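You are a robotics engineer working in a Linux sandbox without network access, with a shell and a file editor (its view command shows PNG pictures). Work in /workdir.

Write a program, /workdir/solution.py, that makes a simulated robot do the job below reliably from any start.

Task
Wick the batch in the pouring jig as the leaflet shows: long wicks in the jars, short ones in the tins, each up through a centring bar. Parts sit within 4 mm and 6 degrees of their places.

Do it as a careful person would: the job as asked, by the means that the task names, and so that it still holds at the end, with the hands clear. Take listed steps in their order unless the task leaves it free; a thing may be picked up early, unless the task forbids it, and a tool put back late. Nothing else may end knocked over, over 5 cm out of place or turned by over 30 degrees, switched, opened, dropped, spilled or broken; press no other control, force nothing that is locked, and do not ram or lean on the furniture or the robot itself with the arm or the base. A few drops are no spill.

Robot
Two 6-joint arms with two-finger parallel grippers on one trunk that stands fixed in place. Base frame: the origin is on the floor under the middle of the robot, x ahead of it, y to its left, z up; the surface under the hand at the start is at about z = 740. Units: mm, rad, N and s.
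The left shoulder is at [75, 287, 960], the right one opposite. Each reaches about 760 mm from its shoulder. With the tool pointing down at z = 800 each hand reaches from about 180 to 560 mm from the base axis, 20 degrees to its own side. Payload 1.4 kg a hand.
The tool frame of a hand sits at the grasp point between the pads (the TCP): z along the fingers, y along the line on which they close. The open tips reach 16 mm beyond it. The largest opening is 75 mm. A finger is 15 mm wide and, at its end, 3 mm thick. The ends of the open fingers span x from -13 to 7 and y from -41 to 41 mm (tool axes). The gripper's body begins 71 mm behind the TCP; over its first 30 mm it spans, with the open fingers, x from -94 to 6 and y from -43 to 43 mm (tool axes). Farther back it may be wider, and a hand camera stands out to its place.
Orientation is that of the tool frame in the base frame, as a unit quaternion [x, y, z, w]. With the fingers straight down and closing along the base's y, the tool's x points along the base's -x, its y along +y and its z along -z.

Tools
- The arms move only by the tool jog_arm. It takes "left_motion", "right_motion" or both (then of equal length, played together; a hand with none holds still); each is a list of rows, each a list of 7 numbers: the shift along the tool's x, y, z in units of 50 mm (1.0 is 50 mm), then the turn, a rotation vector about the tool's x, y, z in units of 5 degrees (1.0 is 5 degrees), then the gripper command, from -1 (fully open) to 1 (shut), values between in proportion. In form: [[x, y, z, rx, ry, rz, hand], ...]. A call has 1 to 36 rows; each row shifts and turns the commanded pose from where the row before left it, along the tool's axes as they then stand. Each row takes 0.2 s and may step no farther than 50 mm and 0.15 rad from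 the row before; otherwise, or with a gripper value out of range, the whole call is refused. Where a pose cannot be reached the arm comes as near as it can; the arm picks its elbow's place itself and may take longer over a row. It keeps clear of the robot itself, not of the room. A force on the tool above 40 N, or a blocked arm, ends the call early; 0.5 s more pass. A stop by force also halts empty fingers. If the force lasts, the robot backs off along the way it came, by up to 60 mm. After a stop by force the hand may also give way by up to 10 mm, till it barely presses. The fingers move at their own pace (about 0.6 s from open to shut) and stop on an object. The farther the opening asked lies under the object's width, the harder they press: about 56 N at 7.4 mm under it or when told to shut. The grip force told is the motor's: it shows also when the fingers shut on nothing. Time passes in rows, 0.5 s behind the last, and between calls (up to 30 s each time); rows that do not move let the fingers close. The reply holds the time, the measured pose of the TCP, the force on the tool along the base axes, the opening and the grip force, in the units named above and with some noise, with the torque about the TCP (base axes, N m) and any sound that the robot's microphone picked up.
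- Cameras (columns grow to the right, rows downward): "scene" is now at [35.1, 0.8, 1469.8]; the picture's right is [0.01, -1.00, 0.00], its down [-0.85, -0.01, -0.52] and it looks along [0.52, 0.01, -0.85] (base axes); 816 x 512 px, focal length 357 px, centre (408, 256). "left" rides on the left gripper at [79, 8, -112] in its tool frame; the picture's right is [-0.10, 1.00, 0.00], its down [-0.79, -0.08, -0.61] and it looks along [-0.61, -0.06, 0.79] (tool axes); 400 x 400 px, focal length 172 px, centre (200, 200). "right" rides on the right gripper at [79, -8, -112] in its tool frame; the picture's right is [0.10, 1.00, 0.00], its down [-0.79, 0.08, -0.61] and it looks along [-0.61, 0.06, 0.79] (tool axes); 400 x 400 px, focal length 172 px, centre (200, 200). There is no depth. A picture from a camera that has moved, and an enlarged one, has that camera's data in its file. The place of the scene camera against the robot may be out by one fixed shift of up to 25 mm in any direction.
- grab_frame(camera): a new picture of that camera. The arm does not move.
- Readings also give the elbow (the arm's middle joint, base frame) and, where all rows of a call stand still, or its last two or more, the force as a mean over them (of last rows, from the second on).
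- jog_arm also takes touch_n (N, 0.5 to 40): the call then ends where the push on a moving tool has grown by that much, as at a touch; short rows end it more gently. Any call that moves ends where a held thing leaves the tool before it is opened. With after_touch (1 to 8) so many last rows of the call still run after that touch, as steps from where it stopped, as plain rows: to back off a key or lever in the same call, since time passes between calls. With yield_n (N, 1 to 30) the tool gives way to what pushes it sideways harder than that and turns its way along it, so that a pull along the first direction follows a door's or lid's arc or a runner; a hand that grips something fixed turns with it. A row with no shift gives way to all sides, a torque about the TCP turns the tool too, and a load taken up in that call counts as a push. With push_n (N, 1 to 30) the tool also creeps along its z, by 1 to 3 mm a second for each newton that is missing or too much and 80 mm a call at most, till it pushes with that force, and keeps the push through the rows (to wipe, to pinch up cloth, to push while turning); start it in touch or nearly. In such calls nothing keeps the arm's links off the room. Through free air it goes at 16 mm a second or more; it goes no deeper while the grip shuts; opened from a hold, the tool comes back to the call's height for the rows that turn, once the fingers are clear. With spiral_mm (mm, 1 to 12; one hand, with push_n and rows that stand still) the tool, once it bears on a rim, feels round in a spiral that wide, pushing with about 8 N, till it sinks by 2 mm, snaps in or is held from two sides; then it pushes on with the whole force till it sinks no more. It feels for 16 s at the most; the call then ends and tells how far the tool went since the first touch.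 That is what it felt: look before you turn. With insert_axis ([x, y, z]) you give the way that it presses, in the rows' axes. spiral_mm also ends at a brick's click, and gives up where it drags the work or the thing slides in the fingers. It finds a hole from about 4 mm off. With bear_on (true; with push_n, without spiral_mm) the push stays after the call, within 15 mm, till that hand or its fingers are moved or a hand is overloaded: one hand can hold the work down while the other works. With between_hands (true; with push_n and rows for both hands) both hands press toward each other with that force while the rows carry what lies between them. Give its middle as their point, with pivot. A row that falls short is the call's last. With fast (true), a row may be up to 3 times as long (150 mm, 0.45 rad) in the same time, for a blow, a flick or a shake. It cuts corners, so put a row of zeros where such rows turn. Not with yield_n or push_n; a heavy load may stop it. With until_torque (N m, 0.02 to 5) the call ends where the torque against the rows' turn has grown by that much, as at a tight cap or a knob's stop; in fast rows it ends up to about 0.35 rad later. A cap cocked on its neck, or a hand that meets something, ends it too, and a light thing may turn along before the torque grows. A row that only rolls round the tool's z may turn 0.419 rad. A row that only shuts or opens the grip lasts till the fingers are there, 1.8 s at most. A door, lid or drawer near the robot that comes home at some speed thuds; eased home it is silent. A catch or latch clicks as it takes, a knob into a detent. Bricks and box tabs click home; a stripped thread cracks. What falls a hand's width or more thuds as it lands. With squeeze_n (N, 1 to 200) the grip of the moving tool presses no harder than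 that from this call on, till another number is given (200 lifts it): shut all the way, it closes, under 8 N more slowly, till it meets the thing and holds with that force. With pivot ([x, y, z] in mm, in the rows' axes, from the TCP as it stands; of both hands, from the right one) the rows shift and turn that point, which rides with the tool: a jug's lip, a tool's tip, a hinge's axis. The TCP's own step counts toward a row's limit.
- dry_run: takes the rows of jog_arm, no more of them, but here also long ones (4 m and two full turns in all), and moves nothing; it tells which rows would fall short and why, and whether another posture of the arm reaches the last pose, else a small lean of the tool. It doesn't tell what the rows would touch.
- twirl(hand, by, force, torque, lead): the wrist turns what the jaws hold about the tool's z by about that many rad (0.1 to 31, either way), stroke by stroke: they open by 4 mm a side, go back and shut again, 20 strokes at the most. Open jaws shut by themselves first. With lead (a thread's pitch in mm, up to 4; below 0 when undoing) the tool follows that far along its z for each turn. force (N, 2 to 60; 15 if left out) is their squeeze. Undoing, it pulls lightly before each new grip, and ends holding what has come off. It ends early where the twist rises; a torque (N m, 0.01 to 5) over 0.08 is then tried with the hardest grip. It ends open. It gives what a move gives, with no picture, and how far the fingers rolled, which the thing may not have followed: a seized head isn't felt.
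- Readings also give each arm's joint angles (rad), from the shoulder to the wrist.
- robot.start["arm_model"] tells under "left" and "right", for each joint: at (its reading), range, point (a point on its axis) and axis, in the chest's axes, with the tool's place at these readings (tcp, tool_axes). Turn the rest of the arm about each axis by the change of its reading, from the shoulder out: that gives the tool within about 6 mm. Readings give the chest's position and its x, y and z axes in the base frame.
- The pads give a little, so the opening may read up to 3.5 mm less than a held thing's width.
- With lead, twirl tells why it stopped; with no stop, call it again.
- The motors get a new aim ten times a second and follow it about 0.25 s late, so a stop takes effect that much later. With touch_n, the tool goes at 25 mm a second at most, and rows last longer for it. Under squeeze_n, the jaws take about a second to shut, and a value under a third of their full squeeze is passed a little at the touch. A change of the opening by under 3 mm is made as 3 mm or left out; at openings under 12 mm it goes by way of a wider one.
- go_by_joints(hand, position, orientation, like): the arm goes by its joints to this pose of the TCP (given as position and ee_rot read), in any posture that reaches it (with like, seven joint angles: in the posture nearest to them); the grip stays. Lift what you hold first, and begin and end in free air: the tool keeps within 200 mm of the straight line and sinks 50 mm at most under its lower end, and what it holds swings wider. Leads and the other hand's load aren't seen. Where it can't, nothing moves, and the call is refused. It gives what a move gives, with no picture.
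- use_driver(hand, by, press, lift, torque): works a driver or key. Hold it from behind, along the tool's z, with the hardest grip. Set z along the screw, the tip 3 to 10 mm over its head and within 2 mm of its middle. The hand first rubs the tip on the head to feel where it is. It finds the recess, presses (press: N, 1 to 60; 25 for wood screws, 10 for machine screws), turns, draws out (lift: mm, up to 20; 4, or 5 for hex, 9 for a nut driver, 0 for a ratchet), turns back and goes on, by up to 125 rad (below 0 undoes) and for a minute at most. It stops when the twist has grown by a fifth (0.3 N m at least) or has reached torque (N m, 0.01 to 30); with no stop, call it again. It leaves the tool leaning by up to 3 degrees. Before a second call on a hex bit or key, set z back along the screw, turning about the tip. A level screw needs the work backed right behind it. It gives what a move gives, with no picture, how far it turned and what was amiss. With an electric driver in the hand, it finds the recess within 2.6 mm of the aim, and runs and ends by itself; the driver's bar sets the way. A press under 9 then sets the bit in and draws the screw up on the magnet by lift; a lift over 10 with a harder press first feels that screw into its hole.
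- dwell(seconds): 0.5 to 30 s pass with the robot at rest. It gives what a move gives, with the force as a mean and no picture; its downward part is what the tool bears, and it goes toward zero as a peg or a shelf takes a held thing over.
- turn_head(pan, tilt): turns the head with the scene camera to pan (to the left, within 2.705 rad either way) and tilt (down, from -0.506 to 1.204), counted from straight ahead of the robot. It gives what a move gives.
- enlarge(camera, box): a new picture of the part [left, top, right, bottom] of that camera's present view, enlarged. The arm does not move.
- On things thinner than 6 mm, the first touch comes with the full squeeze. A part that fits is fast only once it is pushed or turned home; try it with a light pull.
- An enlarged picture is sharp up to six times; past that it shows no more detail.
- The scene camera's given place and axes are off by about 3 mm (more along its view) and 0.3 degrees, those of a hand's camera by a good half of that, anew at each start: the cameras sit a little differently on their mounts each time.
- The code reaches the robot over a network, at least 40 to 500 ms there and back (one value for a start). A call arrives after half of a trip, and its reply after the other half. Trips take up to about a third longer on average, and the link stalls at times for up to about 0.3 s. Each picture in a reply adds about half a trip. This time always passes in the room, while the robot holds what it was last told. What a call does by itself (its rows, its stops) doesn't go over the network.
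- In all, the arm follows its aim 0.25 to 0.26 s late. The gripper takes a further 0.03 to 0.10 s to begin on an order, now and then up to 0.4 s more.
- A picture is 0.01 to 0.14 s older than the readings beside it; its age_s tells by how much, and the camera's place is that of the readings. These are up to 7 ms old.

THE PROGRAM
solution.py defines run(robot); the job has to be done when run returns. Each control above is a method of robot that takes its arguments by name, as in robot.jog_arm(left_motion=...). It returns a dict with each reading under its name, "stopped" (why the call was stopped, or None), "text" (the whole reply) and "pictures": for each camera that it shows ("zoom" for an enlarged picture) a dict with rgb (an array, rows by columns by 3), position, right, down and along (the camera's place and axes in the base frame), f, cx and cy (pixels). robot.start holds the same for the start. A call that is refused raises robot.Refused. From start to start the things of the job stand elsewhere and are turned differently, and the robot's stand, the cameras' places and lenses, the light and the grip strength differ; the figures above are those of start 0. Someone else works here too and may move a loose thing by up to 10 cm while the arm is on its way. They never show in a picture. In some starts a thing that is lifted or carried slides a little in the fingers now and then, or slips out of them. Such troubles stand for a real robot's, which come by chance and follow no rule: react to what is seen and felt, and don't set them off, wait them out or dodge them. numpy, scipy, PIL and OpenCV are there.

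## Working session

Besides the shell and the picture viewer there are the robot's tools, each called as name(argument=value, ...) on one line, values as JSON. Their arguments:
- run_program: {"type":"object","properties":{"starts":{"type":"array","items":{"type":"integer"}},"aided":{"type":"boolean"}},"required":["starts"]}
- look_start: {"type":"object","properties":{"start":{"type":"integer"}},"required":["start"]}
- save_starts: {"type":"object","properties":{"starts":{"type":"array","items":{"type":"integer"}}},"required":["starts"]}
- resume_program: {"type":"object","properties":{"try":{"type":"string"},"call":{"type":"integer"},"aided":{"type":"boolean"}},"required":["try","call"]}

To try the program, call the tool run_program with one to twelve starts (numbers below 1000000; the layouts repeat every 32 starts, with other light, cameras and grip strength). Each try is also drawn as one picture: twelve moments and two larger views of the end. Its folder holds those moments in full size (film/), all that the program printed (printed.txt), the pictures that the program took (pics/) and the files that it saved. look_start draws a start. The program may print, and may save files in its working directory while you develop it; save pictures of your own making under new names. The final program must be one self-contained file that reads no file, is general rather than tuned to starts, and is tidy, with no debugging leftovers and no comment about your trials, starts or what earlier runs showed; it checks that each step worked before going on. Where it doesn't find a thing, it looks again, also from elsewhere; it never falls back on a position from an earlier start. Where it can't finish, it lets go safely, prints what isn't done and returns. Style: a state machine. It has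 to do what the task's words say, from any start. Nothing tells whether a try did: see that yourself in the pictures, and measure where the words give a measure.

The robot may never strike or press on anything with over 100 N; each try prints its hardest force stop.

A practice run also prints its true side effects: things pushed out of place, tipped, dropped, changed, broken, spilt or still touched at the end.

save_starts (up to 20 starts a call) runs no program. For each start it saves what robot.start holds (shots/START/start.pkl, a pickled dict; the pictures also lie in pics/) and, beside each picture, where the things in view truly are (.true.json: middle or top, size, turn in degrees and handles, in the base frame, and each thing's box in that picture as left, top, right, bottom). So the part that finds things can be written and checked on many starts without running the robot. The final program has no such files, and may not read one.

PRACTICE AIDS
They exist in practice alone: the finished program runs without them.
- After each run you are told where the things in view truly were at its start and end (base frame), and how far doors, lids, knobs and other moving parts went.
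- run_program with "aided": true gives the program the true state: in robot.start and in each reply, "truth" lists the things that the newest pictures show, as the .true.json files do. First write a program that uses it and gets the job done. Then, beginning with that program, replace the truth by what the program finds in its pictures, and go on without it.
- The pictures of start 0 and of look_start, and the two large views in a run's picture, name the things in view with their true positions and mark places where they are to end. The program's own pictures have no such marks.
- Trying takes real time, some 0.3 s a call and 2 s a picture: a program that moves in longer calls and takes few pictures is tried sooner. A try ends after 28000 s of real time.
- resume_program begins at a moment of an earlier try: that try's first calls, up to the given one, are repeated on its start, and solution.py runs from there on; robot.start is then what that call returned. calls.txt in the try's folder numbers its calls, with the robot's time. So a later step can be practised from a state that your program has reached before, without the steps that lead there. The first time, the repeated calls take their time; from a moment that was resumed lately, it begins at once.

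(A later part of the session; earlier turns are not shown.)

```bash
cd /workdir; cat src/10_geometry.py src/20_vision.py
```

```text
"""Wick a batch of candles in the pouring jig.

Tins go into pockets 2 and 4 and jars into 1, 3 and 5; then come the short wicks, the long
wicks, and the centring bars, first on the tins and then on the jars.

The head camera finds the things. Each hand camera then fits edge models of the jig and the
parts, which tells where the hand really is and how a part sits in it. Units: mm and rad.
"""
import collections
import contextlib
import enum
import functools
import itertools

import cv2
import numpy as np
from scipy.optimize import linear_sum_assignment
from scipy.spatial import ConvexHull, cKDTree
from scipy.spatial.transform import Rotation

# --------------------------------------------------------------------------------------
# The things of the job. Each has its origin in the middle of its foot, with z up.
# --------------------------------------------------------------------------------------

TABLE = 740.0
JIG, JAR, TIN, LONG_WICK, SHORT_WICK, BAR = 'jig', 'jar', 'tin', 'long wick', 'short wick', 'bar'
FINGERS = 'fingers'
VESSELS = (JAR, TIN)
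WICKS = (LONG_WICK, SHORT_WICK)
COUNT = {JAR: 3, TIN: 2, LONG_WICK: 3, SHORT_WICK: 2, BAR: 5}
HEIGHT = {JIG: 20.5, JAR: 68.0, TIN: 40.0, LONG_WICK: 98.0, SHORT_WICK: 70.0, BAR: 16.0}
HALF = {JIG: (45.0, 205.0), BAR: (35.0, 10.0)}
PITCH, POCKET_RADIUS, POCKET_MOUTH = 80.0, 27.6, 29.5
VESSEL_RADIUS, DISC_RADIUS, STEM_RADIUS = 27.0, 10.0, 1.6
FOOT = {JAR: VESSEL_RADIUS, TIN: VESSEL_RADIUS, LONG_WICK: DISC_RADIUS, SHORT_WICK: DISC_RADIUS}
GIRTH = {JAR: VESSEL_RADIUS, TIN: VESSEL_RADIUS, LONG_WICK: STEM_RADIUS, SHORT_WICK: STEM_RADIUS}
SEAT, FLOOR, LUG = 12.5, 5.2, 6.0
PLATE_EDGE, PLATE_TOP = 164.5, 850.0
UP = np.array([0.0, 0.0, 1.0])


def turn(axis, angle):
    """The rotation about the axis 'x', 'y' or 'z'."""
    c, s = np.cos(angle), np.sin(angle)
    i, j = {'x': (1, 2), 'y': (2, 0), 'z': (0, 1)}[axis]
    matrix = np.eye(3)
    matrix[i, i], matrix[i, j], matrix[j, i], matrix[j, j] = c, -s, s, c
    return matrix


def frame(position=(0, 0, 0), rotation=None):
    pose = np.eye(4)
    pose[:3, 3] = position
    if rotation is not None:
        pose[:3, :3] = rotation
    return pose


def inverse(pose):
    return frame(-pose[:3, 3] @ pose[:3, :3], pose[:3, :3].T)


def carry(pose, points):
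    return np.asarray(points, float) @ pose[:3, :3].T + pose[:3, 3]


def nudge(pose, step):
    """The pose shifted by step[:3] and turned about its own origin by step[3:]."""
    spin = cv2.Rodrigues(np.asarray(step[3:], float))[0]
    return frame(pose[:3, 3] + step[:3], spin @ pose[:3, :3])


def step_between(start, end):
    """The step that nudges one pose into the other."""
    spin = Rotation.from_matrix(end[:3, :3] @ start[:3, :3].T)
    return np.r_[end[:3, 3] - start[:3, 3], spin.as_rotvec()]


def shifted(pose, shift):
    return frame(pose[:3, 3] + shift, pose[:3, :3])


def raised(pose, height):
    """The pose, lifted to this height if it is lower."""
    return shifted(pose, max(height - pose[2, 3], 0) * UP)


def swing(start, end):
    """The least rotation that takes one unit vector to the other."""
    axis = np.cross(start, end)
    return cv2.Rodrigues(unit(axis) * np.arctan2(np.linalg.norm(axis), start @ end))[0]


def lean(pose):
    return np.arccos(np.clip(pose[2, 2], -1, 1))


def heading(pose):
    return np.arctan2(pose[1, 0], pose[0, 0])


def wrap(angle, period=2 * np.pi):
    return (angle + period / 2) % period - period / 2


def unit(vectors):
    return vectors / (np.linalg.norm(vectors, axis=-1, keepdims=True) + 1e-12)


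def grid(*axes):
    return np.stack(np.meshgrid(*axes, indexing='ij'), -1).reshape(-1, len(axes)).astype(float)


def compass(count):
    """Level unit vectors, evenly spread."""
    angle = (np.arange(count) + 0.5) * 2 * np.pi / count
    return np.stack([np.cos(angle), np.sin(angle), np.zeros(count)], 1)


def faces(corners):
    """The planes (normal, offset) of the convex solid round these corners."""
    return np.unique(ConvexHull(corners).equations.round(4), axis=0)


def blocked(eye, points, planes):
    """Which points a convex solid hides from the eye."""
    at_eye = planes[:, :3] @ eye + planes[:, 3]
    slope = (points - eye) @ planes[:, :3].T
    cut = -at_eye / np.where(np.abs(slope) < 1e-9, 1e-9, slope)
    enter = np.where(slope < 0, cut, 0.0).max(1)
    leave = np.where(slope >= 0, cut, 1.0).min(1)
    return enter < leave


@functools.lru_cache(None)
def solid(kind):
    """A convex stand-in for the thing, for what it hides."""
    top = HEIGHT[kind]
    if kind in HALF:
        (x, y), bottom = HALF[kind], LUG if kind == BAR else 0.0
        return faces(grid([-x - 0.5, x + 0.5], [-y - 0.5, y + 0.5], [bottom, top - 0.1]))
    rim = compass(16) * (GIRTH[kind] + 1.0)
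    return faces(np.vstack([rim, rim + top * UP]))


class Thing:
    """The jig or a part, where it is believed to be."""

    def __init__(self, kind, pose):
        self.kind, self.pose, self.pinched = kind, pose, False

    def hides(self, eye, points, hollow=True):
        """Which points the thing hides from the eye. Vessels and pockets can be looked into."""
        back, top = inverse(self.pose), HEIGHT[self.kind]
        eye, points = carry(back, eye), carry(back, points)
        hidden = blocked(eye, points, solid(self.kind))
        if hollow and self.kind in (JIG, *VESSELS) and eye[2] > top:
            mouth = eye + (points - eye) * (eye[2] - top) / np.maximum(eye[2] - points[:, 2:], 1)
            middle = np.round(points / PITCH) * [0, PITCH * (self.kind == JIG), 0]
            hidden &= np.max([np.hypot(*(at - middle)[:, :2].T) for at in (mouth, points)], 0) > VESSEL_RADIUS - 4
        return hidden

    @property
    def position(self):
        return self.pose[:3, 3]

    @property
    def top(self):
        return carry(self.pose, HEIGHT[self.kind] * UP)

    @property
    def middle(self):
        return (self.position + self.top) / 2

    @property
    def toppled(self):
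        return self.pose[2, 2] < 0.5

    @property
    def bearing(self):
        """The direction in which the top lies from the foot."""
        return np.arctan2(self.pose[1, 2], self.pose[0, 2])


def standing(kind, xy, yaw=0.0):
    return Thing(kind, frame([xy[0], xy[1], TABLE], turn('z', yaw)))


def lying(kind, xy, bearing):
    """A vessel or a wick on its side, with its middle over this place."""
    dip = np.arcsin((FOOT[kind] - GIRTH[kind]) / HEIGHT[kind])
    axes = turn('z', bearing) @ turn('y', np.pi / 2 + dip)
    return Thing(kind, frame(np.r_[xy[:2] - HEIGHT[kind] / 2 * axes[:2, 2], TABLE + FOOT[kind]], axes))


# --------------------------------------------------------------------------------------
# Pictures, and edge models fitted to them
# --------------------------------------------------------------------------------------

STEP, YELLOW, RIDGE = range(3)
BAR_HUE = np.array([-0.35, 0.9, -0.42])
FAINT = 0.06


class View:
    """A picture and enlarged parts of it, pasted into one."""

    def __init__(self, pictures):
        pictures = sorted(pictures, key=lambda picture: picture['f'])
        sharpest = pictures[-1]
        axes = np.stack([sharpest[name] for name in ('right', 'down', 'along')], 1)
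        self.pose = frame(sharpest['position'], Rotation.from_matrix(axes).as_matrix())
        self.f = sharpest['f']
        boxes = np.array([np.r_[-p['cx'], -p['cy'], np.array(p['rgb'].shape[1::-1]) - (p['cx'], p['cy'])]
                          * self.f / p['f'] for p in pictures])
        self.centre = -boxes[:, :2].min(0)
        size = tuple((boxes[:, 2:].max(0) + self.centre).astype(int))
        rgb = np.zeros((size[1], size[0], 3), np.uint8)
        self.grain = np.zeros(size[::-1], np.float32)
        for picture, box in zip(pictures, boxes + np.tile(self.centre, 2)):
            scale = self.f / picture['f']
            warp = np.c_[scale * np.eye(2), box[:2] + scale / 2 - 0.5]
            cv2.warpAffine(np.ascontiguousarray(picture['rgb'], np.uint8), warp, size, rgb,
                           cv2.INTER_CUBIC, cv2.BORDER_TRANSPARENT)
            left, top, right, bottom = np.round(box + scale * np.array([3, 3, -3, -3])).astype(int)
            self.grain[top:bottom, left:right] = scale
        self.tone = cv2.GaussianBlur(np.log(rgb.astype(np.float32) + 12), (0, 0), 0.7)
        self.screens = []

    @property
    def eye(self):
        return self.pose[:3, 3]

    def depth(self, points):
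        return (points - self.eye) @ self.pose[:3, 2]

    def project(self, points):
        local = (points - self.eye) @ self.pose[:3, :3]
        return self.centre + self.f * local[..., :2] / np.maximum(local[..., 2:], 1.0)

    def sample(self, pixels, image=None):
        image = self.tone if image is None else image
        flat = pixels.reshape(-1, 2)
        padded = np.zeros((len(flat) // 1024 + 1, 1024, 2), np.float32)
        padded.reshape(-1, 2)[:len(flat)] = np.clip(flat - 0.5, -9, 9999)
        found = cv2.remap(image, padded, None, cv2.INTER_LINEAR, borderMode=cv2.BORDER_REPLICATE)
        return found.reshape(-1, *image.shape[2:])[:len(flat)].reshape(*pixels.shape[:-1], *image.shape[2:])

    def sharp(self, points):
        """Which points lie in the most enlarged part of the picture."""
        return (self.depth(points) > 30) & (np.abs(self.sample(self.project(points), self.grain) - 1) < 0.1)

    def screen(self, pose, planes):
        """Note a convex piece of the robot that stands in the view."""
        self.screens.append((inverse(self.pose) @ pose, planes))

    def shows(self, points, others=()):
        """Which points lie in the picture with neither the robot nor these things before them."""
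        seen = (self.depth(points) > 30) & (self.sample(self.project(points), self.grain) > 0.9)
        for pose, planes in self.screens:
            back = inverse(self.pose @ pose)
            seen[seen] = ~blocked(carry(back, self.eye), carry(back, points[seen]), planes)
        for thing in others:
            seen[seen] = ~thing.hides(self.eye, points[seen])
        return seen


def line(start, end, count, outward, style=STEP):
    """Edge marks, one a row: point, direction, outward side, style."""
    start, end = np.array(start, float), np.array(end, float)
    points = start + (np.arange(count)[:, None] + 0.5) / count * (end - start)
    return np.c_[points, np.tile(np.r_[unit(end - start), outward, style], (count, 1))]


def ring(centre, radius, count, eye=None, facing=(-2, 2)):
    """Edge marks on a level circle, where its outward side faces the eye by so much."""
    out = compass(count)
    points = np.array(centre, float) + radius * out
    marks = np.c_[points, np.cross(UP, out), out, np.full(count, STEP)]
    if eye is None:
        return marks
    toward = (out * unit((eye - points) * [1, 1, 0])).sum(1)
    return marks[(toward > facing[0]) & (toward < facing[1])]


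def box_edges(low, high, eye, spacing, style, inset, creases=False):
    """Edge marks on a box's outline, and with creases also between the faces in view."""
    corners, marks = np.array([low, high], float), []
    for along in range(3):
        i, j = (axis for axis in range(3) if axis != along)
        for a, b in itertools.product((0, 1), repeat=2):
            lit = [(eye[axis] - corners[side, axis]) * (2 * side - 1) > 0 for axis, side in ((i, a), (j, b))]
            if sum(lit) == 1 or (creases and all(lit)):
                ends, outward = corners.copy(), np.zeros(3)
                ends[:, i], ends[:, j] = corners[a, i], corners[b, j]
                ends[:, along] += inset, -inset
                outward[i], outward[j] = 2 * a - 1, 2 * b - 1
                count = int((ends[1, along] - ends[0, along]) / spacing)
                if count > 0:
                    marks.append(line(*ends, count, unit(outward), style))
    return np.vstack(marks)


def jig_edges(eye):
    (x, y), top = HALF[JIG], HEIGHT[JIG]
    marks = [box_edges((0.1 - x, 0.1 - y, 0.8), (x - 0.1, y - 0.1, top), eye, 6, STEP, 9, creases=True)]
    for offset in PITCH * np.arange(-2, 3):
        marks += [ring((0, offset, top + 1.5), POCKET_MOUTH, 36, eye, (0.5, 2)),
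                  ring((0, offset, top - 1.5), POCKET_RADIUS, 36, eye, (-2, -0.5)),
                  ring((0, offset, SEAT + 0.5), POCKET_RADIUS, 36, eye, (-2, -0.5))]
    return np.vstack(marks)


def jar_lip():
    return ring(HEIGHT[JAR] * UP, VESSEL_RADIUS - 2.9, 40)


def vessel_edges(kind, eye):
    top, radius = HEIGHT[kind], VESSEL_RADIUS - 0.2
    marks = [ring((top - 0.5) * UP, radius, 60, None if eye[2] > top else eye, (0.1, 2))]
    if kind == JAR and eye[2] > top:
        marks.append(jar_lip())
    away = np.hypot(*eye[:2])
    if away > radius + 5:
        marks.append(ring(1.2 * UP, radius + 0.2, 48, None if eye[2] < 0 else eye, (0.1, 2)))
        for side in (-1, 1):
            out = turn('z', side * np.arccos(radius / away)) @ (eye * [1, 1, 0]) / away
            marks.append(line(radius * out + 3 * UP, radius * out + (top - 3) * UP, int(top / 4), out))
    return np.vstack(marks)


def wick_edges(kind, eye, pinched):
    """A pinched wick gives along the line of the fingers, so the sides of its foot tell nothing."""
    top, toward = HEIGHT[kind], unit(eye * [1, 1, 0])
    across = np.cross(UP, toward)
    tip = line(top * UP - 0.3 * across, top * UP + 0.3 * across, 3, UP)
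    foot = [ring(1.3 * UP, DISC_RADIUS, 96, eye, facing) for facing in ((-0.97, -0.8), (0.85, 2))] if pinched else \
        [ring(1.3 * UP, DISC_RADIUS, 32, eye, (-0.95, 2))]
    return np.vstack([*foot, tip, line(14 * UP, (top - 3) * UP, int(top / 2.5), across, RIDGE)])


def bar_edges(eye):
    (x, y), top = HALF[BAR], HEIGHT[BAR]
    body = box_edges((0.3 - x, -y, LUG + 0.2), (x - 0.3, y, top - 0.3), eye, 2.0, YELLOW, 2.5)
    unclear = (body[:, 2] < top - 1) & (np.abs(body[:, 0]) > 23)
    lugs = ring(0.3 * UP, 33.0, 100, eye, (0.5, 2))
    lugs[:, 9] = YELLOW
    return np.vstack([body[~unclear], lugs[np.abs(lugs[:, 1]) < 8], ring((top - 0.5) * UP, 2.2, 10)])


def finger_edges():
    """The outline of the open fingers, in the tool frame."""
    outer = np.array([[8, 39.8, 5.8], [8, 43.2, -13.2], [8, 44.2, -17.2], [8, 50.7, -32.2]])
    inner = np.array([[-5, 37.5, 13.8], [-10, 37.5, 8.3], [-11, 37.5, 6.8], [-20, 37.5, -4.2]])
    return np.vstack([line(*(path[k:k + 2] * [1, side, 1]), 10, (0, out * side, 0))
                      for side in (-1, 1) for path, out in ((outer, 1), (inner, -1)) for k in (0, 2)])


def in_view(view, thing, marks, others):
    """Those of these marks of the thing that the view should show, in the base frame."""
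    marks[:, :9] = (marks[:, :9].reshape(-1, 3) @ thing.pose[:3, :3].T).reshape(-1, 9)
    marks[:, :3] += thing.position
    return marks[view.shows(marks[:, :3], [other for other in others if other is not thing])]


def edges(view, thing, others=()):
    eye, kind = carry(inverse(thing.pose), view.eye), thing.kind
    marks = (jig_edges(eye) if kind == JIG else bar_edges(eye) if kind == BAR else
             vessel_edges(kind, eye) if kind in VESSELS else
             wick_edges(kind, eye, thing.pinched) if kind in WICKS else finger_edges())
    return in_view(view, thing, marks, others)


class Probe:
    """Edge marks as they lie in a view, with the means to feel for the edges there."""

    def __init__(self, view, marks):
        self.view, self.points, self.style = view, marks[:, :3], marks[:, 9]
        self.pixels = view.project(self.points)
        self.along = unit(view.project(self.points + 0.1 * marks[:, 3:6]) - self.pixels)
        self.across = self.along[:, ::-1] * [-1, 1]
        outward = view.project(self.points + 0.1 * marks[:, 6:9]) - self.pixels
        self.across *= np.where((self.across * outward).sum(1) < 0, -1, 1)[:, None]
        self.scale = view.f / view.depth(self.points)
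        self.grain = np.maximum(view.sample(self.pixels, view.grain), 0.3 * self.scale)

    def strength(self, pixels, blur=0.0):
        """How much each of these pixels (..., marks, 2) looks like its mark's edge."""
        ridge = self.style == RIDGE
        gap = np.maximum(self.grain, blur * self.scale) + ridge * 1.2 * STEM_RADIUS * self.scale
        inner, outer = (self.view.sample(pixels + side * gap[:, None] * self.across) for side in (-1, 1))
        found = np.linalg.norm(inner - outer, axis=-1)
        yellow = self.style == YELLOW
        found[..., yellow] = np.maximum((inner - outer)[..., yellow, :] @ BAR_HUE, 0)
        if ridge.any():
            spread = (0.6 * STEM_RADIUS * self.scale[:, None] * self.across)[ridge]
            middle = sum(self.view.sample(pixels[..., ridge, :] + side * spread) for side in (-1, 0, 1)) / 3
            both = ((middle - inner[..., ridge, :]) * (middle - outer[..., ridge, :])).sum(-1)
            found[..., ridge] = np.sqrt(np.maximum(both, 0))
        return found

    def seek(self, reach):
        """How far (mm) across each mark the likeliest edge within reach lies, and its strength."""
        reach = np.maximum(reach * self.scale, 2.0 * self.grain)
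        share = np.linspace(-1, 1, 25)
        pixels = self.pixels + (share[:, None] * reach)[..., None] * self.across
        found = sum(self.strength(pixels + side * self.grain[:, None] * self.along) for side in (-1, 0, 1)) / 3
        peak = (found[1:-1] >= found[:-2]) & (found[1:-1] > found[2:])
        best = (found[1:-1] * peak * np.exp(-share[1:-1, None] ** 2)).argmax(0)
        column = np.arange(len(best))
        before, at, after = (found[best + k, column] for k in range(3))
        fine = np.clip(0.5 * (before - after) / np.minimum(before - 2 * at + after, -1e-6), -0.5, 0.5)
        return (share[best + 1] + fine / 12) * reach / self.scale, at * peak[best, column]

    def sway(self, about):
        """How far (mm) each mark moves across itself for a small step of its body about a point."""
        axes = self.view.pose[:3, :3]
        slant = (self.across * (self.pixels - self.view.centre)).sum(1) / self.view.f
        push = self.across @ axes[:, :2].T - slant[:, None] * axes[:, 2]
        return np.c_[push, np.cross(self.points - about, push)]

    def score(self, steps, about, blur):
        """How well the marks lie on edges after each of these steps of their body."""
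        spins = Rotation.from_rotvec(steps[:, 3:]).as_matrix()
        scores = []
        for part in np.array_split(np.arange(len(steps)), len(steps) // 500 + 1):
            points = (self.points - about) @ spins[part].transpose(0, 2, 1) + about + steps[part, None, :3]
            found = self.strength(self.view.project(points), blur)
            scores.append((found / (found + 0.25)).mean(1))
        return np.concatenate(scores)


def agreement(view, marks):
    """The share of these marks that lie on edges."""
    if len(marks) < 8:
        return 0.0
    probe = Probe(view, marks)
    offset, strength = probe.seek(2.0)
    near = np.abs(offset) < 0.5 + 0.5 * probe.grain / probe.scale
    return float(np.mean(near & (strength > FAINT)))


def match(view, thing, others=()):
    """The share of the thing's edges that are where they should be, and how many are in view."""
    marks = edges(view, thing, others)
    return agreement(view, marks), len(marks)


def fit(view, beliefs, others=(), doubt=None, about=None, taken=(0,) * 6, hunches=None, reaches=(3, 2, 1.5, 1.2)):
    """Move things, and with a doubt the camera too, till their edges lie on those in the view.

    beliefs maps each thing to the covariance of a step of it; doubt is that of the camera's
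    step about a point, of which some may be taken already. hunches has steps of things to
    begin from. Gives the camera's whole step and what doubt is left of it.
    """
    things = list(beliefs)
    about = view.eye.copy() if about is None else about
    pivot, starts = frame(about), [thing.pose for thing in things]
    mount = inverse(nudge(pivot, taken)) @ view.pose
    prior = np.zeros((len(things) * 6 + 6,) * 2)
    for k, covariance in enumerate([np.zeros((6, 6)) if doubt is None else doubt, *beliefs.values()]):
        prior[6 * k:6 * k + 6, 6 * k:6 * k + 6] = np.linalg.inv(covariance + 1e-10 * np.eye(6))
    steps, normal = np.hstack([taken, *((hunches or {}).get(thing, np.zeros(6)) for thing in things)]), prior
    for k, thing in enumerate(things, 1):
        thing.pose = nudge(thing.pose, steps[6 * k:6 * k + 6])
    for reach in reaches:
        slopes, gaps, noises = [np.zeros((0, len(prior)))], [[]], [[]]
        for k, thing in enumerate(things, 1):
            marks = edges(view, thing, others)
            if len(marks) < 8:
                continue
            probe = Probe(view, marks)
            offset, strength = probe.seek(reach)
            slope = np.zeros((len(marks), len(prior)))
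            slope[:, :6], slope[:, 6 * k:6 * k + 6] = -probe.sway(about), probe.sway(thing.position)
            found = strength > FAINT
            slopes.append(slope[found])
            gaps.append((offset + slope @ steps)[found])
            noises.append((0.25 + 0.3 * probe.grain / probe.scale)[found])
        slope, gap, noise = np.vstack(slopes), np.concatenate(gaps), np.concatenate(noises)
        for slack in (reach, reach / 2, reach / 4):
            weight = 0.15 / noise ** 2 / (1 + ((gap - slope @ steps) / np.maximum(noise, slack)) ** 2)
            normal = prior + slope.T @ (weight[:, None] * slope)
            steps = np.linalg.solve(normal, slope.T @ (weight * gap))
        view.pose = nudge(pivot, steps[:6]) @ mount
        for k, thing in enumerate(things, 1):
            thing.pose = nudge(starts[k - 1], steps[6 * k:6 * k + 6])
    return steps[:6], np.linalg.inv(normal)[:6, :6]


def spread(*sizes):
    """The covariance of a step with these standard deviations, in mm and in degrees."""
    return np.diag(np.r_[sizes[:3], np.radians(sizes[3:])] ** 2)


def on_table(thing, size):
    """The covariance of a thing that rests on the table somewhere near its believed place."""
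    return spread(size, size, 0, 0, 0, 2 * size if thing.kind in HALF or thing.toppled else 0)


def catch(view, thing, others, steps, blur=1.5):
    """Move the thing by the one of these steps that lays its edges best."""
    marks = edges(view, thing, others)
    if len(marks) >= 8:
        scores = Probe(view, marks).score(steps, thing.position, blur)
        thing.pose = nudge(thing.pose, steps[scores.argmax()])


def hunt(view, marks, about, covariance, count):
    """The step of the marks' body, from among those the covariance allows, that lays them best."""
    best = np.zeros(6)
    if len(marks) < 8:
        return best
    probe, random = Probe(view, marks), np.random.default_rng(0)
    sway = probe.sway(about)
    for _ in range(8):
        width = np.sqrt(np.mean(((sway @ covariance) * sway).sum(1)))
        steps = best + random.multivariate_normal(np.zeros(6), covariance, count, check_valid='ignore')
        steps[0] = best
        leaders = steps[np.argsort(-probe.score(steps, about, np.clip(width / 3, 0.5, 5)))[:count // 50]]
        best, covariance = leaders[0], 0.15 * covariance + 0.15 * np.cov(leaders.T)
        if width < 2:
            break
    return best


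def refit(view, thing, others, *covariances):
    """Fit a thing within the first of these covariances that no other clearly beats. Gives its index."""
    start, matches, poses = thing.pose, [], []
    for covariance in covariances:
        thing.pose = start
        hunch = hunt(view, edges(view, thing, others), thing.position, covariance, 600)
        fit(view, {thing: covariance}, others, hunches={thing: hunch}, reaches=(2, 1.5, 1.2, 1.2))
        matches.append(match(view, thing, others))
        poses.append(thing.pose)
    best, count = max(matches)
    chosen = next(k for k, (share, _) in enumerate(matches) if best < 0.6 or share >= best - max(0.15, 9 / count))
    thing.pose, thing.fits = poses[chosen], (matches[0][0], matches[-1][0])
    return chosen


def level_steps(thing, reach):
    shifts, yaws = np.arange(-reach, reach + 0.1, 1.5), [-8, -4, 0, 4, 8] if thing.kind == BAR or thing.toppled else [0]
    return grid(shifts, shifts, [0], [0], [0], np.radians(yaws))
```

```bash
cd /workdir; cat src/30_find.py
```

```text
# --------------------------------------------------------------------------------------
# Finding things anywhere on the table
# --------------------------------------------------------------------------------------

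AREA_LOW, AREA_HIGH = np.array([120.0, -680.0]), np.array([900.0, 680.0])
CLOTH_TONE = np.array([4.56, 4.81, 5.02])


def warmth(tone):
    return tone[..., 0] - tone[..., 2]


def colour_cast(view):
    """How far the camera's colours are off, judged by the blue cloth on the table."""
    points = grid(np.arange(250, 650, 5), np.arange(-450, 450, 5), [TABLE])
    tone = view.sample(view.project(points[view.shows(points)]))
    by_warmth = tone[np.argsort(warmth(tone))]
    return np.median(by_warmth[len(tone) // 20:len(tone) // 3], 0) - CLOTH_TONE


def is_yellow(tone):
    return (tone @ [0.5, 0.5, -1.0] > 0.44) & (tone[..., 0] - tone[..., 1] < 0.29)


def is_amber(tone):
    return (warmth(tone) > 0.25) & (tone[..., 0] - tone[..., 1] < 0.6)


def is_table(tone):
    return warmth(tone) < -0.25


def plan_view(view, height, mm, yaw=0.0):
    """The view as from straight above, true to scale at this height over the table."""
    axes = view.pose[:3, :3]
    plane = turn('z', yaw) @ np.c_[[0, mm, 0], [mm, 0, 0], np.r_[AREA_LOW, TABLE + height]] - np.outer(view.eye, UP)
    lens = np.array([[view.f, 0, view.centre[0] - 0.5], [0, view.f, view.centre[1] - 0.5], [0, 0, 1]])
    size = tuple(((AREA_HIGH - AREA_LOW) / mm).astype(int)[::-1])
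    return cv2.warpPerspective(view.tone, lens @ axes.T @ plane, size, flags=cv2.INTER_LINEAR | cv2.WARP_INVERSE_MAP)


def kernel_grid(reach, mm):
    steps = np.arange(-int(reach / mm), int(reach / mm) + 1) * mm
    return np.meshgrid(steps, steps, indexing='ij')


def peaks(response, least, apart):
    """The separate peaks, as (row, column), the highest first."""
    top = cv2.dilate(response, np.ones((apart, apart), np.uint8))
    cells = np.argwhere((response == top) & (response > least))
    return cells[np.argsort(-response[tuple(cells.T)])]


def oblongs(mask, half, yaws, mm, least):
    """Places and turns at which an oblong of this size fills the mask."""
    x, y = kernel_grid(np.hypot(*half) + 10, mm)
    responses = []
    for yaw in yaws:
        c, s = np.cos(yaw), np.sin(yaw)
        outside = np.maximum(np.abs(c * x + s * y) - half[0], np.abs(c * y - s * x) - half[1])
        inner, border = outside < 0, (outside > 3) & (outside < 9)
        kernel = inner / inner.sum() - 0.5 * border / border.sum()
        responses.append(cv2.filter2D(mask.astype(np.float32), -1, kernel))
    which = np.argmax(responses, 0)
    return [(AREA_LOW + cell * mm, yaws[which[tuple(cell)]])
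            for cell in peaks(np.max(responses, 0), least, int(24 / mm))]


def circles(view, height, radius, most):
    """Places of level circles at this height over the table."""
    flat = cv2.GaussianBlur(plan_view(view, height, 1.0), (0, 0), 0.8)
    gx, gy = cv2.Sobel(flat, -1, 0, 1) / 8, cv2.Sobel(flat, -1, 1, 0) / 8
    xx, yy, xy = (gx * gx).sum(2), (gy * gy).sum(2), (gx * gy).sum(2)
    size = np.sqrt(xx + yy) + 1e-6
    weight = 1 / (size * (size + 0.03))
    x, y = kernel_grid(radius + 3, 1.0)
    band = np.exp(-0.5 * (np.hypot(x, y) - radius) ** 2)
    double = 2 * np.arctan2(y, x)
    response = (cv2.filter2D(weight * (xx - yy), -1, band * np.cos(double) / band.sum())
                + cv2.filter2D(weight * 2 * xy, -1, band * np.sin(double) / band.sum()))
    places = AREA_LOW + peaks(response, 0.12, 9)
    return places[view.sharp(np.insert(places, 2, TABLE + height, axis=1))][:most]


def guess_jig(view):
    """Roughly where the jig is, by its wood and its shape; None if nothing is like it."""
    flat = plan_view(view, HEIGHT[JIG], 3.0)
    wood = (warmth(flat) > 0.2) & ~is_yellow(flat)
    for xy, yaw in oblongs(wood, HALF[JIG], np.radians(np.arange(-90, 90, 2)), 3.0, 0.4):
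        return standing(JIG, xy, yaw)
    return None


def find_jig(view):
    """The jig in a head view. Its known size also sets the view's camera right."""
    jig, given = guess_jig(view), view.pose
    if jig is None:
        return None
    rises = np.arange(-30, 31, 3)[:, None] * unit(jig.top - view.eye)
    catch(view, jig, [], np.vstack([level_steps(jig, 9) + np.r_[rise, 0, 0, 0] for rise in rises]), blur=2.0)
    view.pose = shifted(given, (TABLE - jig.position[2]) * UP)
    jig.pose[2, 3] = TABLE
    fit(view, {jig: on_table(jig, 20)}, doubt=spread(0, 0, 10, 0.25, 0.25, 0.25), reaches=(5, 3, 2, 1.5, 1.2, 1.2))
    return jig if match(view, jig)[0] > 0.5 else None


def plate_shift(view, fix):
    """How far ahead of its true place a head view, set right by this fix, has the edge of the robot's plate."""
    shifts = np.arange(-36.0, 37.0)
    points = carry(inverse(fix), grid(PLATE_EDGE + shifts, np.arange(-400, 401, 8), [PLATE_TOP]))
    profile = np.median(view.sample(view.project(points)).reshape(len(shifts), -1, 3), 1)
    change = np.linalg.norm(profile[4:] - profile[:-4], axis=1)
    first = np.argmax(change > 0.4 * change.max())
    return shifts[2 + first + change[first:first + 6].argmax()]


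def footprint(thing):
    """What the thing covers of the table: the pose and half sizes of an oblong, and a margin round it."""
    if thing.toppled:
        return frame(thing.middle, turn('z', thing.bearing)), (HEIGHT[thing.kind] / 2, GIRTH[thing.kind]), 0.0
    return thing.pose, HALF.get(thing.kind, (0, 0)), FOOT.get(thing.kind, 0.0)


def footprint_gap(one, other):
    """Roughly how far apart two things stand (below 0 where they would overlap)."""
    (pose, half, margin), (other_pose, other_half, other_margin) = footprint(one), footprint(other)
    points = grid(*(np.linspace(-size, size, int(size / 3) + 1) for size in half), [0])
    beyond = np.abs(carry(inverse(other_pose) @ pose, points)[:, :2]) - other_half
    return (np.hypot(*np.maximum(beyond, 0).T) + np.minimum(beyond.max(1), 0)).min() - margin - other_margin


def stem_share(view, wick, others, low, high, slack=1.0):
    """The share of the stem between these heights that the view shows; None if it is hidden."""
    across = np.cross(UP, unit(view.eye - wick.position))
    marks = line(carry(wick.pose, low * UP), carry(wick.pose, high * UP), 16, across, RIDGE)
    marks = marks[view.shows(marks[:, :3], [other for other in others if other is not wick])]
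    if len(marks) < 5:
        return None
    offset, strength = Probe(view, marks).seek(slack + 1.5)
    return float(np.mean((np.abs(offset) < slack) & (strength > FAINT)))


def stem_end(view, wick, others):
    """How far beyond its believed tip the wick's stem is seen to end; None if no end shows."""
    top, across = HEIGHT[wick.kind], np.cross(UP, unit(view.eye - wick.position))
    marks = line(carry(wick.pose, (top - 24) * UP), carry(wick.pose, (top + 24) * UP), 96, across, RIDGE)
    offset, strength = Probe(view, marks).seek(1.5)
    stem = strength * (np.abs(offset) < 1.0)
    shown = view.shows(marks[:, :3], [other for other in others if other is not wick])
    stem = np.where(shown, stem / (stem + 0.1), np.nan)
    runs = np.lib.stride_tricks.sliding_window_view(stem, 12).mean(1)
    drops = np.nan_to_num(runs[:-12] - runs[12:])
    end = drops.argmax() + 12
    rounding = STEM_RADIUS * (1 / np.linalg.norm(np.cross(unit(wick.top - view.eye), wick.pose[:3, 2])) - 1)
    return end / 2 - 24 - rounding if drops.max() > 0.35 and np.nanmean(stem[end:]) < 0.25 else None


def find_tip(view, wick, others):
    """Fit a wick that stands in a vessel, and lean it till its tip is where the view has it."""
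    refit(view, wick, others, spread(1.2, 1.2, 0, 1, 1, 0), spread(1.5, 1.5, 0, 4, 4, 0))
    beyond = stem_end(view, wick, others)
    if beyond is None or abs(beyond) > 8:
        return False
    ray = carry(wick.pose, (HEIGHT[wick.kind] + beyond) * UP) - view.eye
    tip = view.eye + ray * (wick.top[2] - view.eye[2]) / ray[2]
    wick.pose = frame(wick.position, swing(UP, unit(tip - wick.position)))
    return True


def tones(view, thing, others, points):
    """The colours at those of these points of the thing that are in view."""
    points = carry(thing.pose, points)
    return view.sample(view.project(points[view.shows(points, [o for o in others if o is not thing])]))


def face_points(kind):
    """Points on a bar's top, in a vessel's mouth or on a wick's foot."""
    if kind == BAR:
        return grid(np.linspace(-30, 30, 10), [-5, 5], [HEIGHT[BAR]])
    if kind in VESSELS:
        return np.vstack([compass(12) * radius for radius in (8, 19)]) + HEIGHT[kind] * UP
    return compass(12) * 6.5 + UP


def face_tones(view, thing, others):
    """The colours of the thing's face, or of the flank of a vessel that lies on its side."""
    if not thing.toppled:
        return tones(view, thing, others, face_points(thing.kind))
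    flank = compass(12 * (thing.kind in VESSELS)) * 10 + HEIGHT[thing.kind] / 2 * UP
    return tones(view, thing, others, flank)


def right_colour(view, thing, others):
    """Whether the thing is amber, yellow or bare metal, as its kind asks."""
    tone = face_tones(view, thing, others)
    right = (is_yellow(tone) if thing.kind == BAR else is_amber(tone) if thing.kind == JAR else
             np.abs(warmth(tone)) < 0.35)
    return len(right) < 4 or right.mean() > (0.4 if thing.kind == JAR else 0.6)


def gone(view, thing, others):
    """Whether bare table shows where the thing should be."""
    tone = face_tones(view, thing, others)
    return len(tone) >= 8 and is_table(tone).mean() > 0.6


def on_cloth(view, thing, others):
    """Whether the table's own colour shows round the thing's foot."""
    radius = {BAR: 24, JAR: 36, TIN: 36}.get(thing.kind, 17)
    tone = tones(view, thing, others, compass(24) * radius)
    return len(tone) > 0 and is_table(tone).mean() > (0.5 if thing.kind in WICKS else 0.25)


def sighting(view, thing, others):
    """How sure (0 to 1) the view makes it that the thing is there; None if it is hidden."""
    share, count = match(view, thing, others)
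    if count < (40 if thing.kind in VESSELS else 20):
        return None
    if thing.kind in WICKS:
        stem = stem_share(view, thing, others, 14, HEIGHT[thing.kind] - 4)
        if stem is None and thing.toppled:
            return None
        share = min(share, 1.0 if stem is None else stem)
    return 0.0 if gone(view, thing, others) else share


def sighted(view, thing, others):
    return (sighting(view, thing, others) or 0.0) > (0.7 if thing.kind in WICKS else 0.55)


def tell_lengths(view, found, known):
    """The found parts with their wicks told apart: by the stem, else by what is still missing."""
    told, unclear = [], []
    for thing in found:
        tall = stem_share(view, thing, known + found, 74, 94) if thing.kind in WICKS else 0.0
        (unclear if tall is None or 0.35 < tall < 0.65 else told).append(thing)
        thing.kind = LONG_WICK if tall and tall > 0.5 else thing.kind
    wanted = [kind for kind in WICKS if sum(thing.kind == kind for thing in known + told) < COUNT[kind]]
    return told + [Thing(wanted[0], thing.pose) for thing in unclear if len(wanted) == 1]


def find_parts(view, known):
    """The parts that stand on the table in this view, apart from the known things."""
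    bars = oblongs(is_yellow(plan_view(view, 13, 1.5)), HALF[BAR], np.radians(np.arange(0, 180, 7.5)), 1.5, 0.25)
    rounds = [[standing(JAR, xy) for xy in circles(view, HEIGHT[JAR], VESSEL_RADIUS - 1, 20)]
              + [standing(TIN, xy) for xy in circles(view, HEIGHT[TIN], VESSEL_RADIUS - 0.5, 20)],
              [standing(BAR, xy, yaw) for xy, yaw in bars[:16]],
              [standing(SHORT_WICK, xy) for xy in circles(view, 1.0, DISC_RADIUS, 90)]]
    found = []
    for guesses in rounds:
        rated = []
        for thing in guesses:
            others = known + found
            if view.sharp(thing.top[None])[0] and all(footprint_gap(thing, other) > -8 for other in others) \
                    and on_cloth(view, thing, others) and right_colour(view, thing, others):
                catch(view, thing, others, level_steps(thing, 6 if thing.kind == BAR else 3))
                fit(view, {thing: on_table(thing, 4)}, others, reaches=(2, 1.5))
                rated.append((sighting(view, thing, others) or 0.0, thing))
        for _, thing in sorted(rated, key=lambda entry: -entry[0]):
            others = known + found
            if all(footprint_gap(thing, other) > -3 for other in others) and sighted(view, thing, others) \
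                    and right_colour(view, thing, others):
                found.append(thing)
    return tell_lengths(view, found, known)


def find_toppled(view, kind, known, clutter):
    """The likeliest vessel or wick of this kind that lies on its side, as a list of one or none."""
    mm, pace = (2.0, 10) if kind in VESSELS else (1.0, 3)
    flat = plan_view(view, (FOOT[kind] + GIRTH[kind]) / 2, mm)
    places = oblongs(is_amber(flat) if kind == JAR else ~is_table(flat), (HEIGHT[kind] / 2, GIRTH[kind]),
                     np.radians(np.arange(0, 180, pace)), mm, 0.6)
    guesses = (lying(kind, xy, yaw + flip) for xy, yaw in places for flip in (0, np.pi)
               if np.hypot(*(clutter[:, :2] - xy).T).min(initial=np.inf) > 15)
    found = []
    for thing in itertools.islice((thing for thing in guesses if view.sharp(thing.middle[None])[0]
                                   and all(footprint_gap(thing, other) > -8 for other in known)), 16):
        for size in (8, 3):
            refit(view, thing, known, on_table(thing, size))
        if sighted(view, thing, known) and right_colour(view, thing, known):
            found.append(thing)
    return sorted(found, key=lambda thing: -sighting(view, thing, known))[:1]


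def find_mouth(view, vessel, others):
    """Turn a lying vessel the right way round, by whether the view from along it shows its mouth or its foot."""
    ways = [lying(vessel.kind, vessel.middle, vessel.bearing + flip) for flip in (0, np.pi)]
    away, toward = sorted(ways, key=lambda way: way.pose[:3, 2] @ (view.eye - way.middle))
    others = [other for other in others if other is not vessel]
    if vessel.kind == JAR:
        hollow = agreement(view, in_view(view, toward, jar_lip(), others)) > 0.5
    else:
        tone = tones(view, toward, others, face_points(TIN))
        hollow = is_table(tone).sum() < len(tone) / 2
    vessel.pose = (toward if hollow else away).pose


def surroundings(view, things, yaw):
    """Points on what else stands about, such as leaflets and other kits, and on the table, turned by yaw."""
    mm = 4.0
    flat = plan_view(view, 0, mm, yaw)
    index = grid(*map(np.arange, flat.shape[:2]))
    cells = np.insert(AREA_LOW + mm * index, 2, TABLE, axis=1) @ turn('z', yaw).T
    covered = np.any([thing.hides(view.eye, cells, hollow=False) for thing in things], 0)
    shown = (view.shows(cells) & ~covered).reshape(flat.shape[:2])
    table = is_table(flat) & shown
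    colourful = (cv2.erode(np.uint8(shown), np.ones((5, 5))) > 0) & ~table & (np.ptp(flat, axis=2) > 0.12)
    colourful = cv2.morphologyEx(np.uint8(colourful & (flat.max(2) > 4.2)), cv2.MORPH_OPEN, np.ones((3, 3)))
    pale = np.uint8(shown & (flat.min(2) > np.median(flat[table][:, 2]) + 0.05))
    points, far_edge = [], np.flatnonzero(shown.any(1))[-1] - 3
    for contour in cv2.findContours(pale, cv2.RETR_EXTERNAL, cv2.CHAIN_APPROX_SIMPLE)[0]:
        sheet = cv2.fillConvexPoly(np.zeros_like(pale), cv2.convexHull(contour), 1)
        if cv2.contourArea(contour) * mm ** 2 > 80 ** 2 and sheet[far_edge:].any():
            colourful[sheet > 0] = 0
            columns = np.flatnonzero(sheet[:far_edge].any(0) & (table.sum(0) > 25))[::2]
            rows = sheet.argmax(0)[columns]
            foot = cells.reshape(flat.shape)[rows, columns][~table[rows + 2, columns]]
            points += [foot + height * turn('z', yaw) @ [0.55, 0, 1] for height in range(0, 200, 12)]
    marked = cells[(colourful.ravel() > 0) & (index % 2 == 0).all(1)]
    rays = (view.eye - marked) / (view.eye[2] - TABLE)
    points += [marked + height * rays for height in (10, 28, 46)]
    cloth = cv2.erode(cv2.morphologyEx(np.uint8(table), cv2.MORPH_CLOSE, np.ones((35, 35))), np.ones((21, 21)))
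    return np.vstack(points), cells[(cloth.ravel() > 0) & (index % 4 == 0).all(1)]
```

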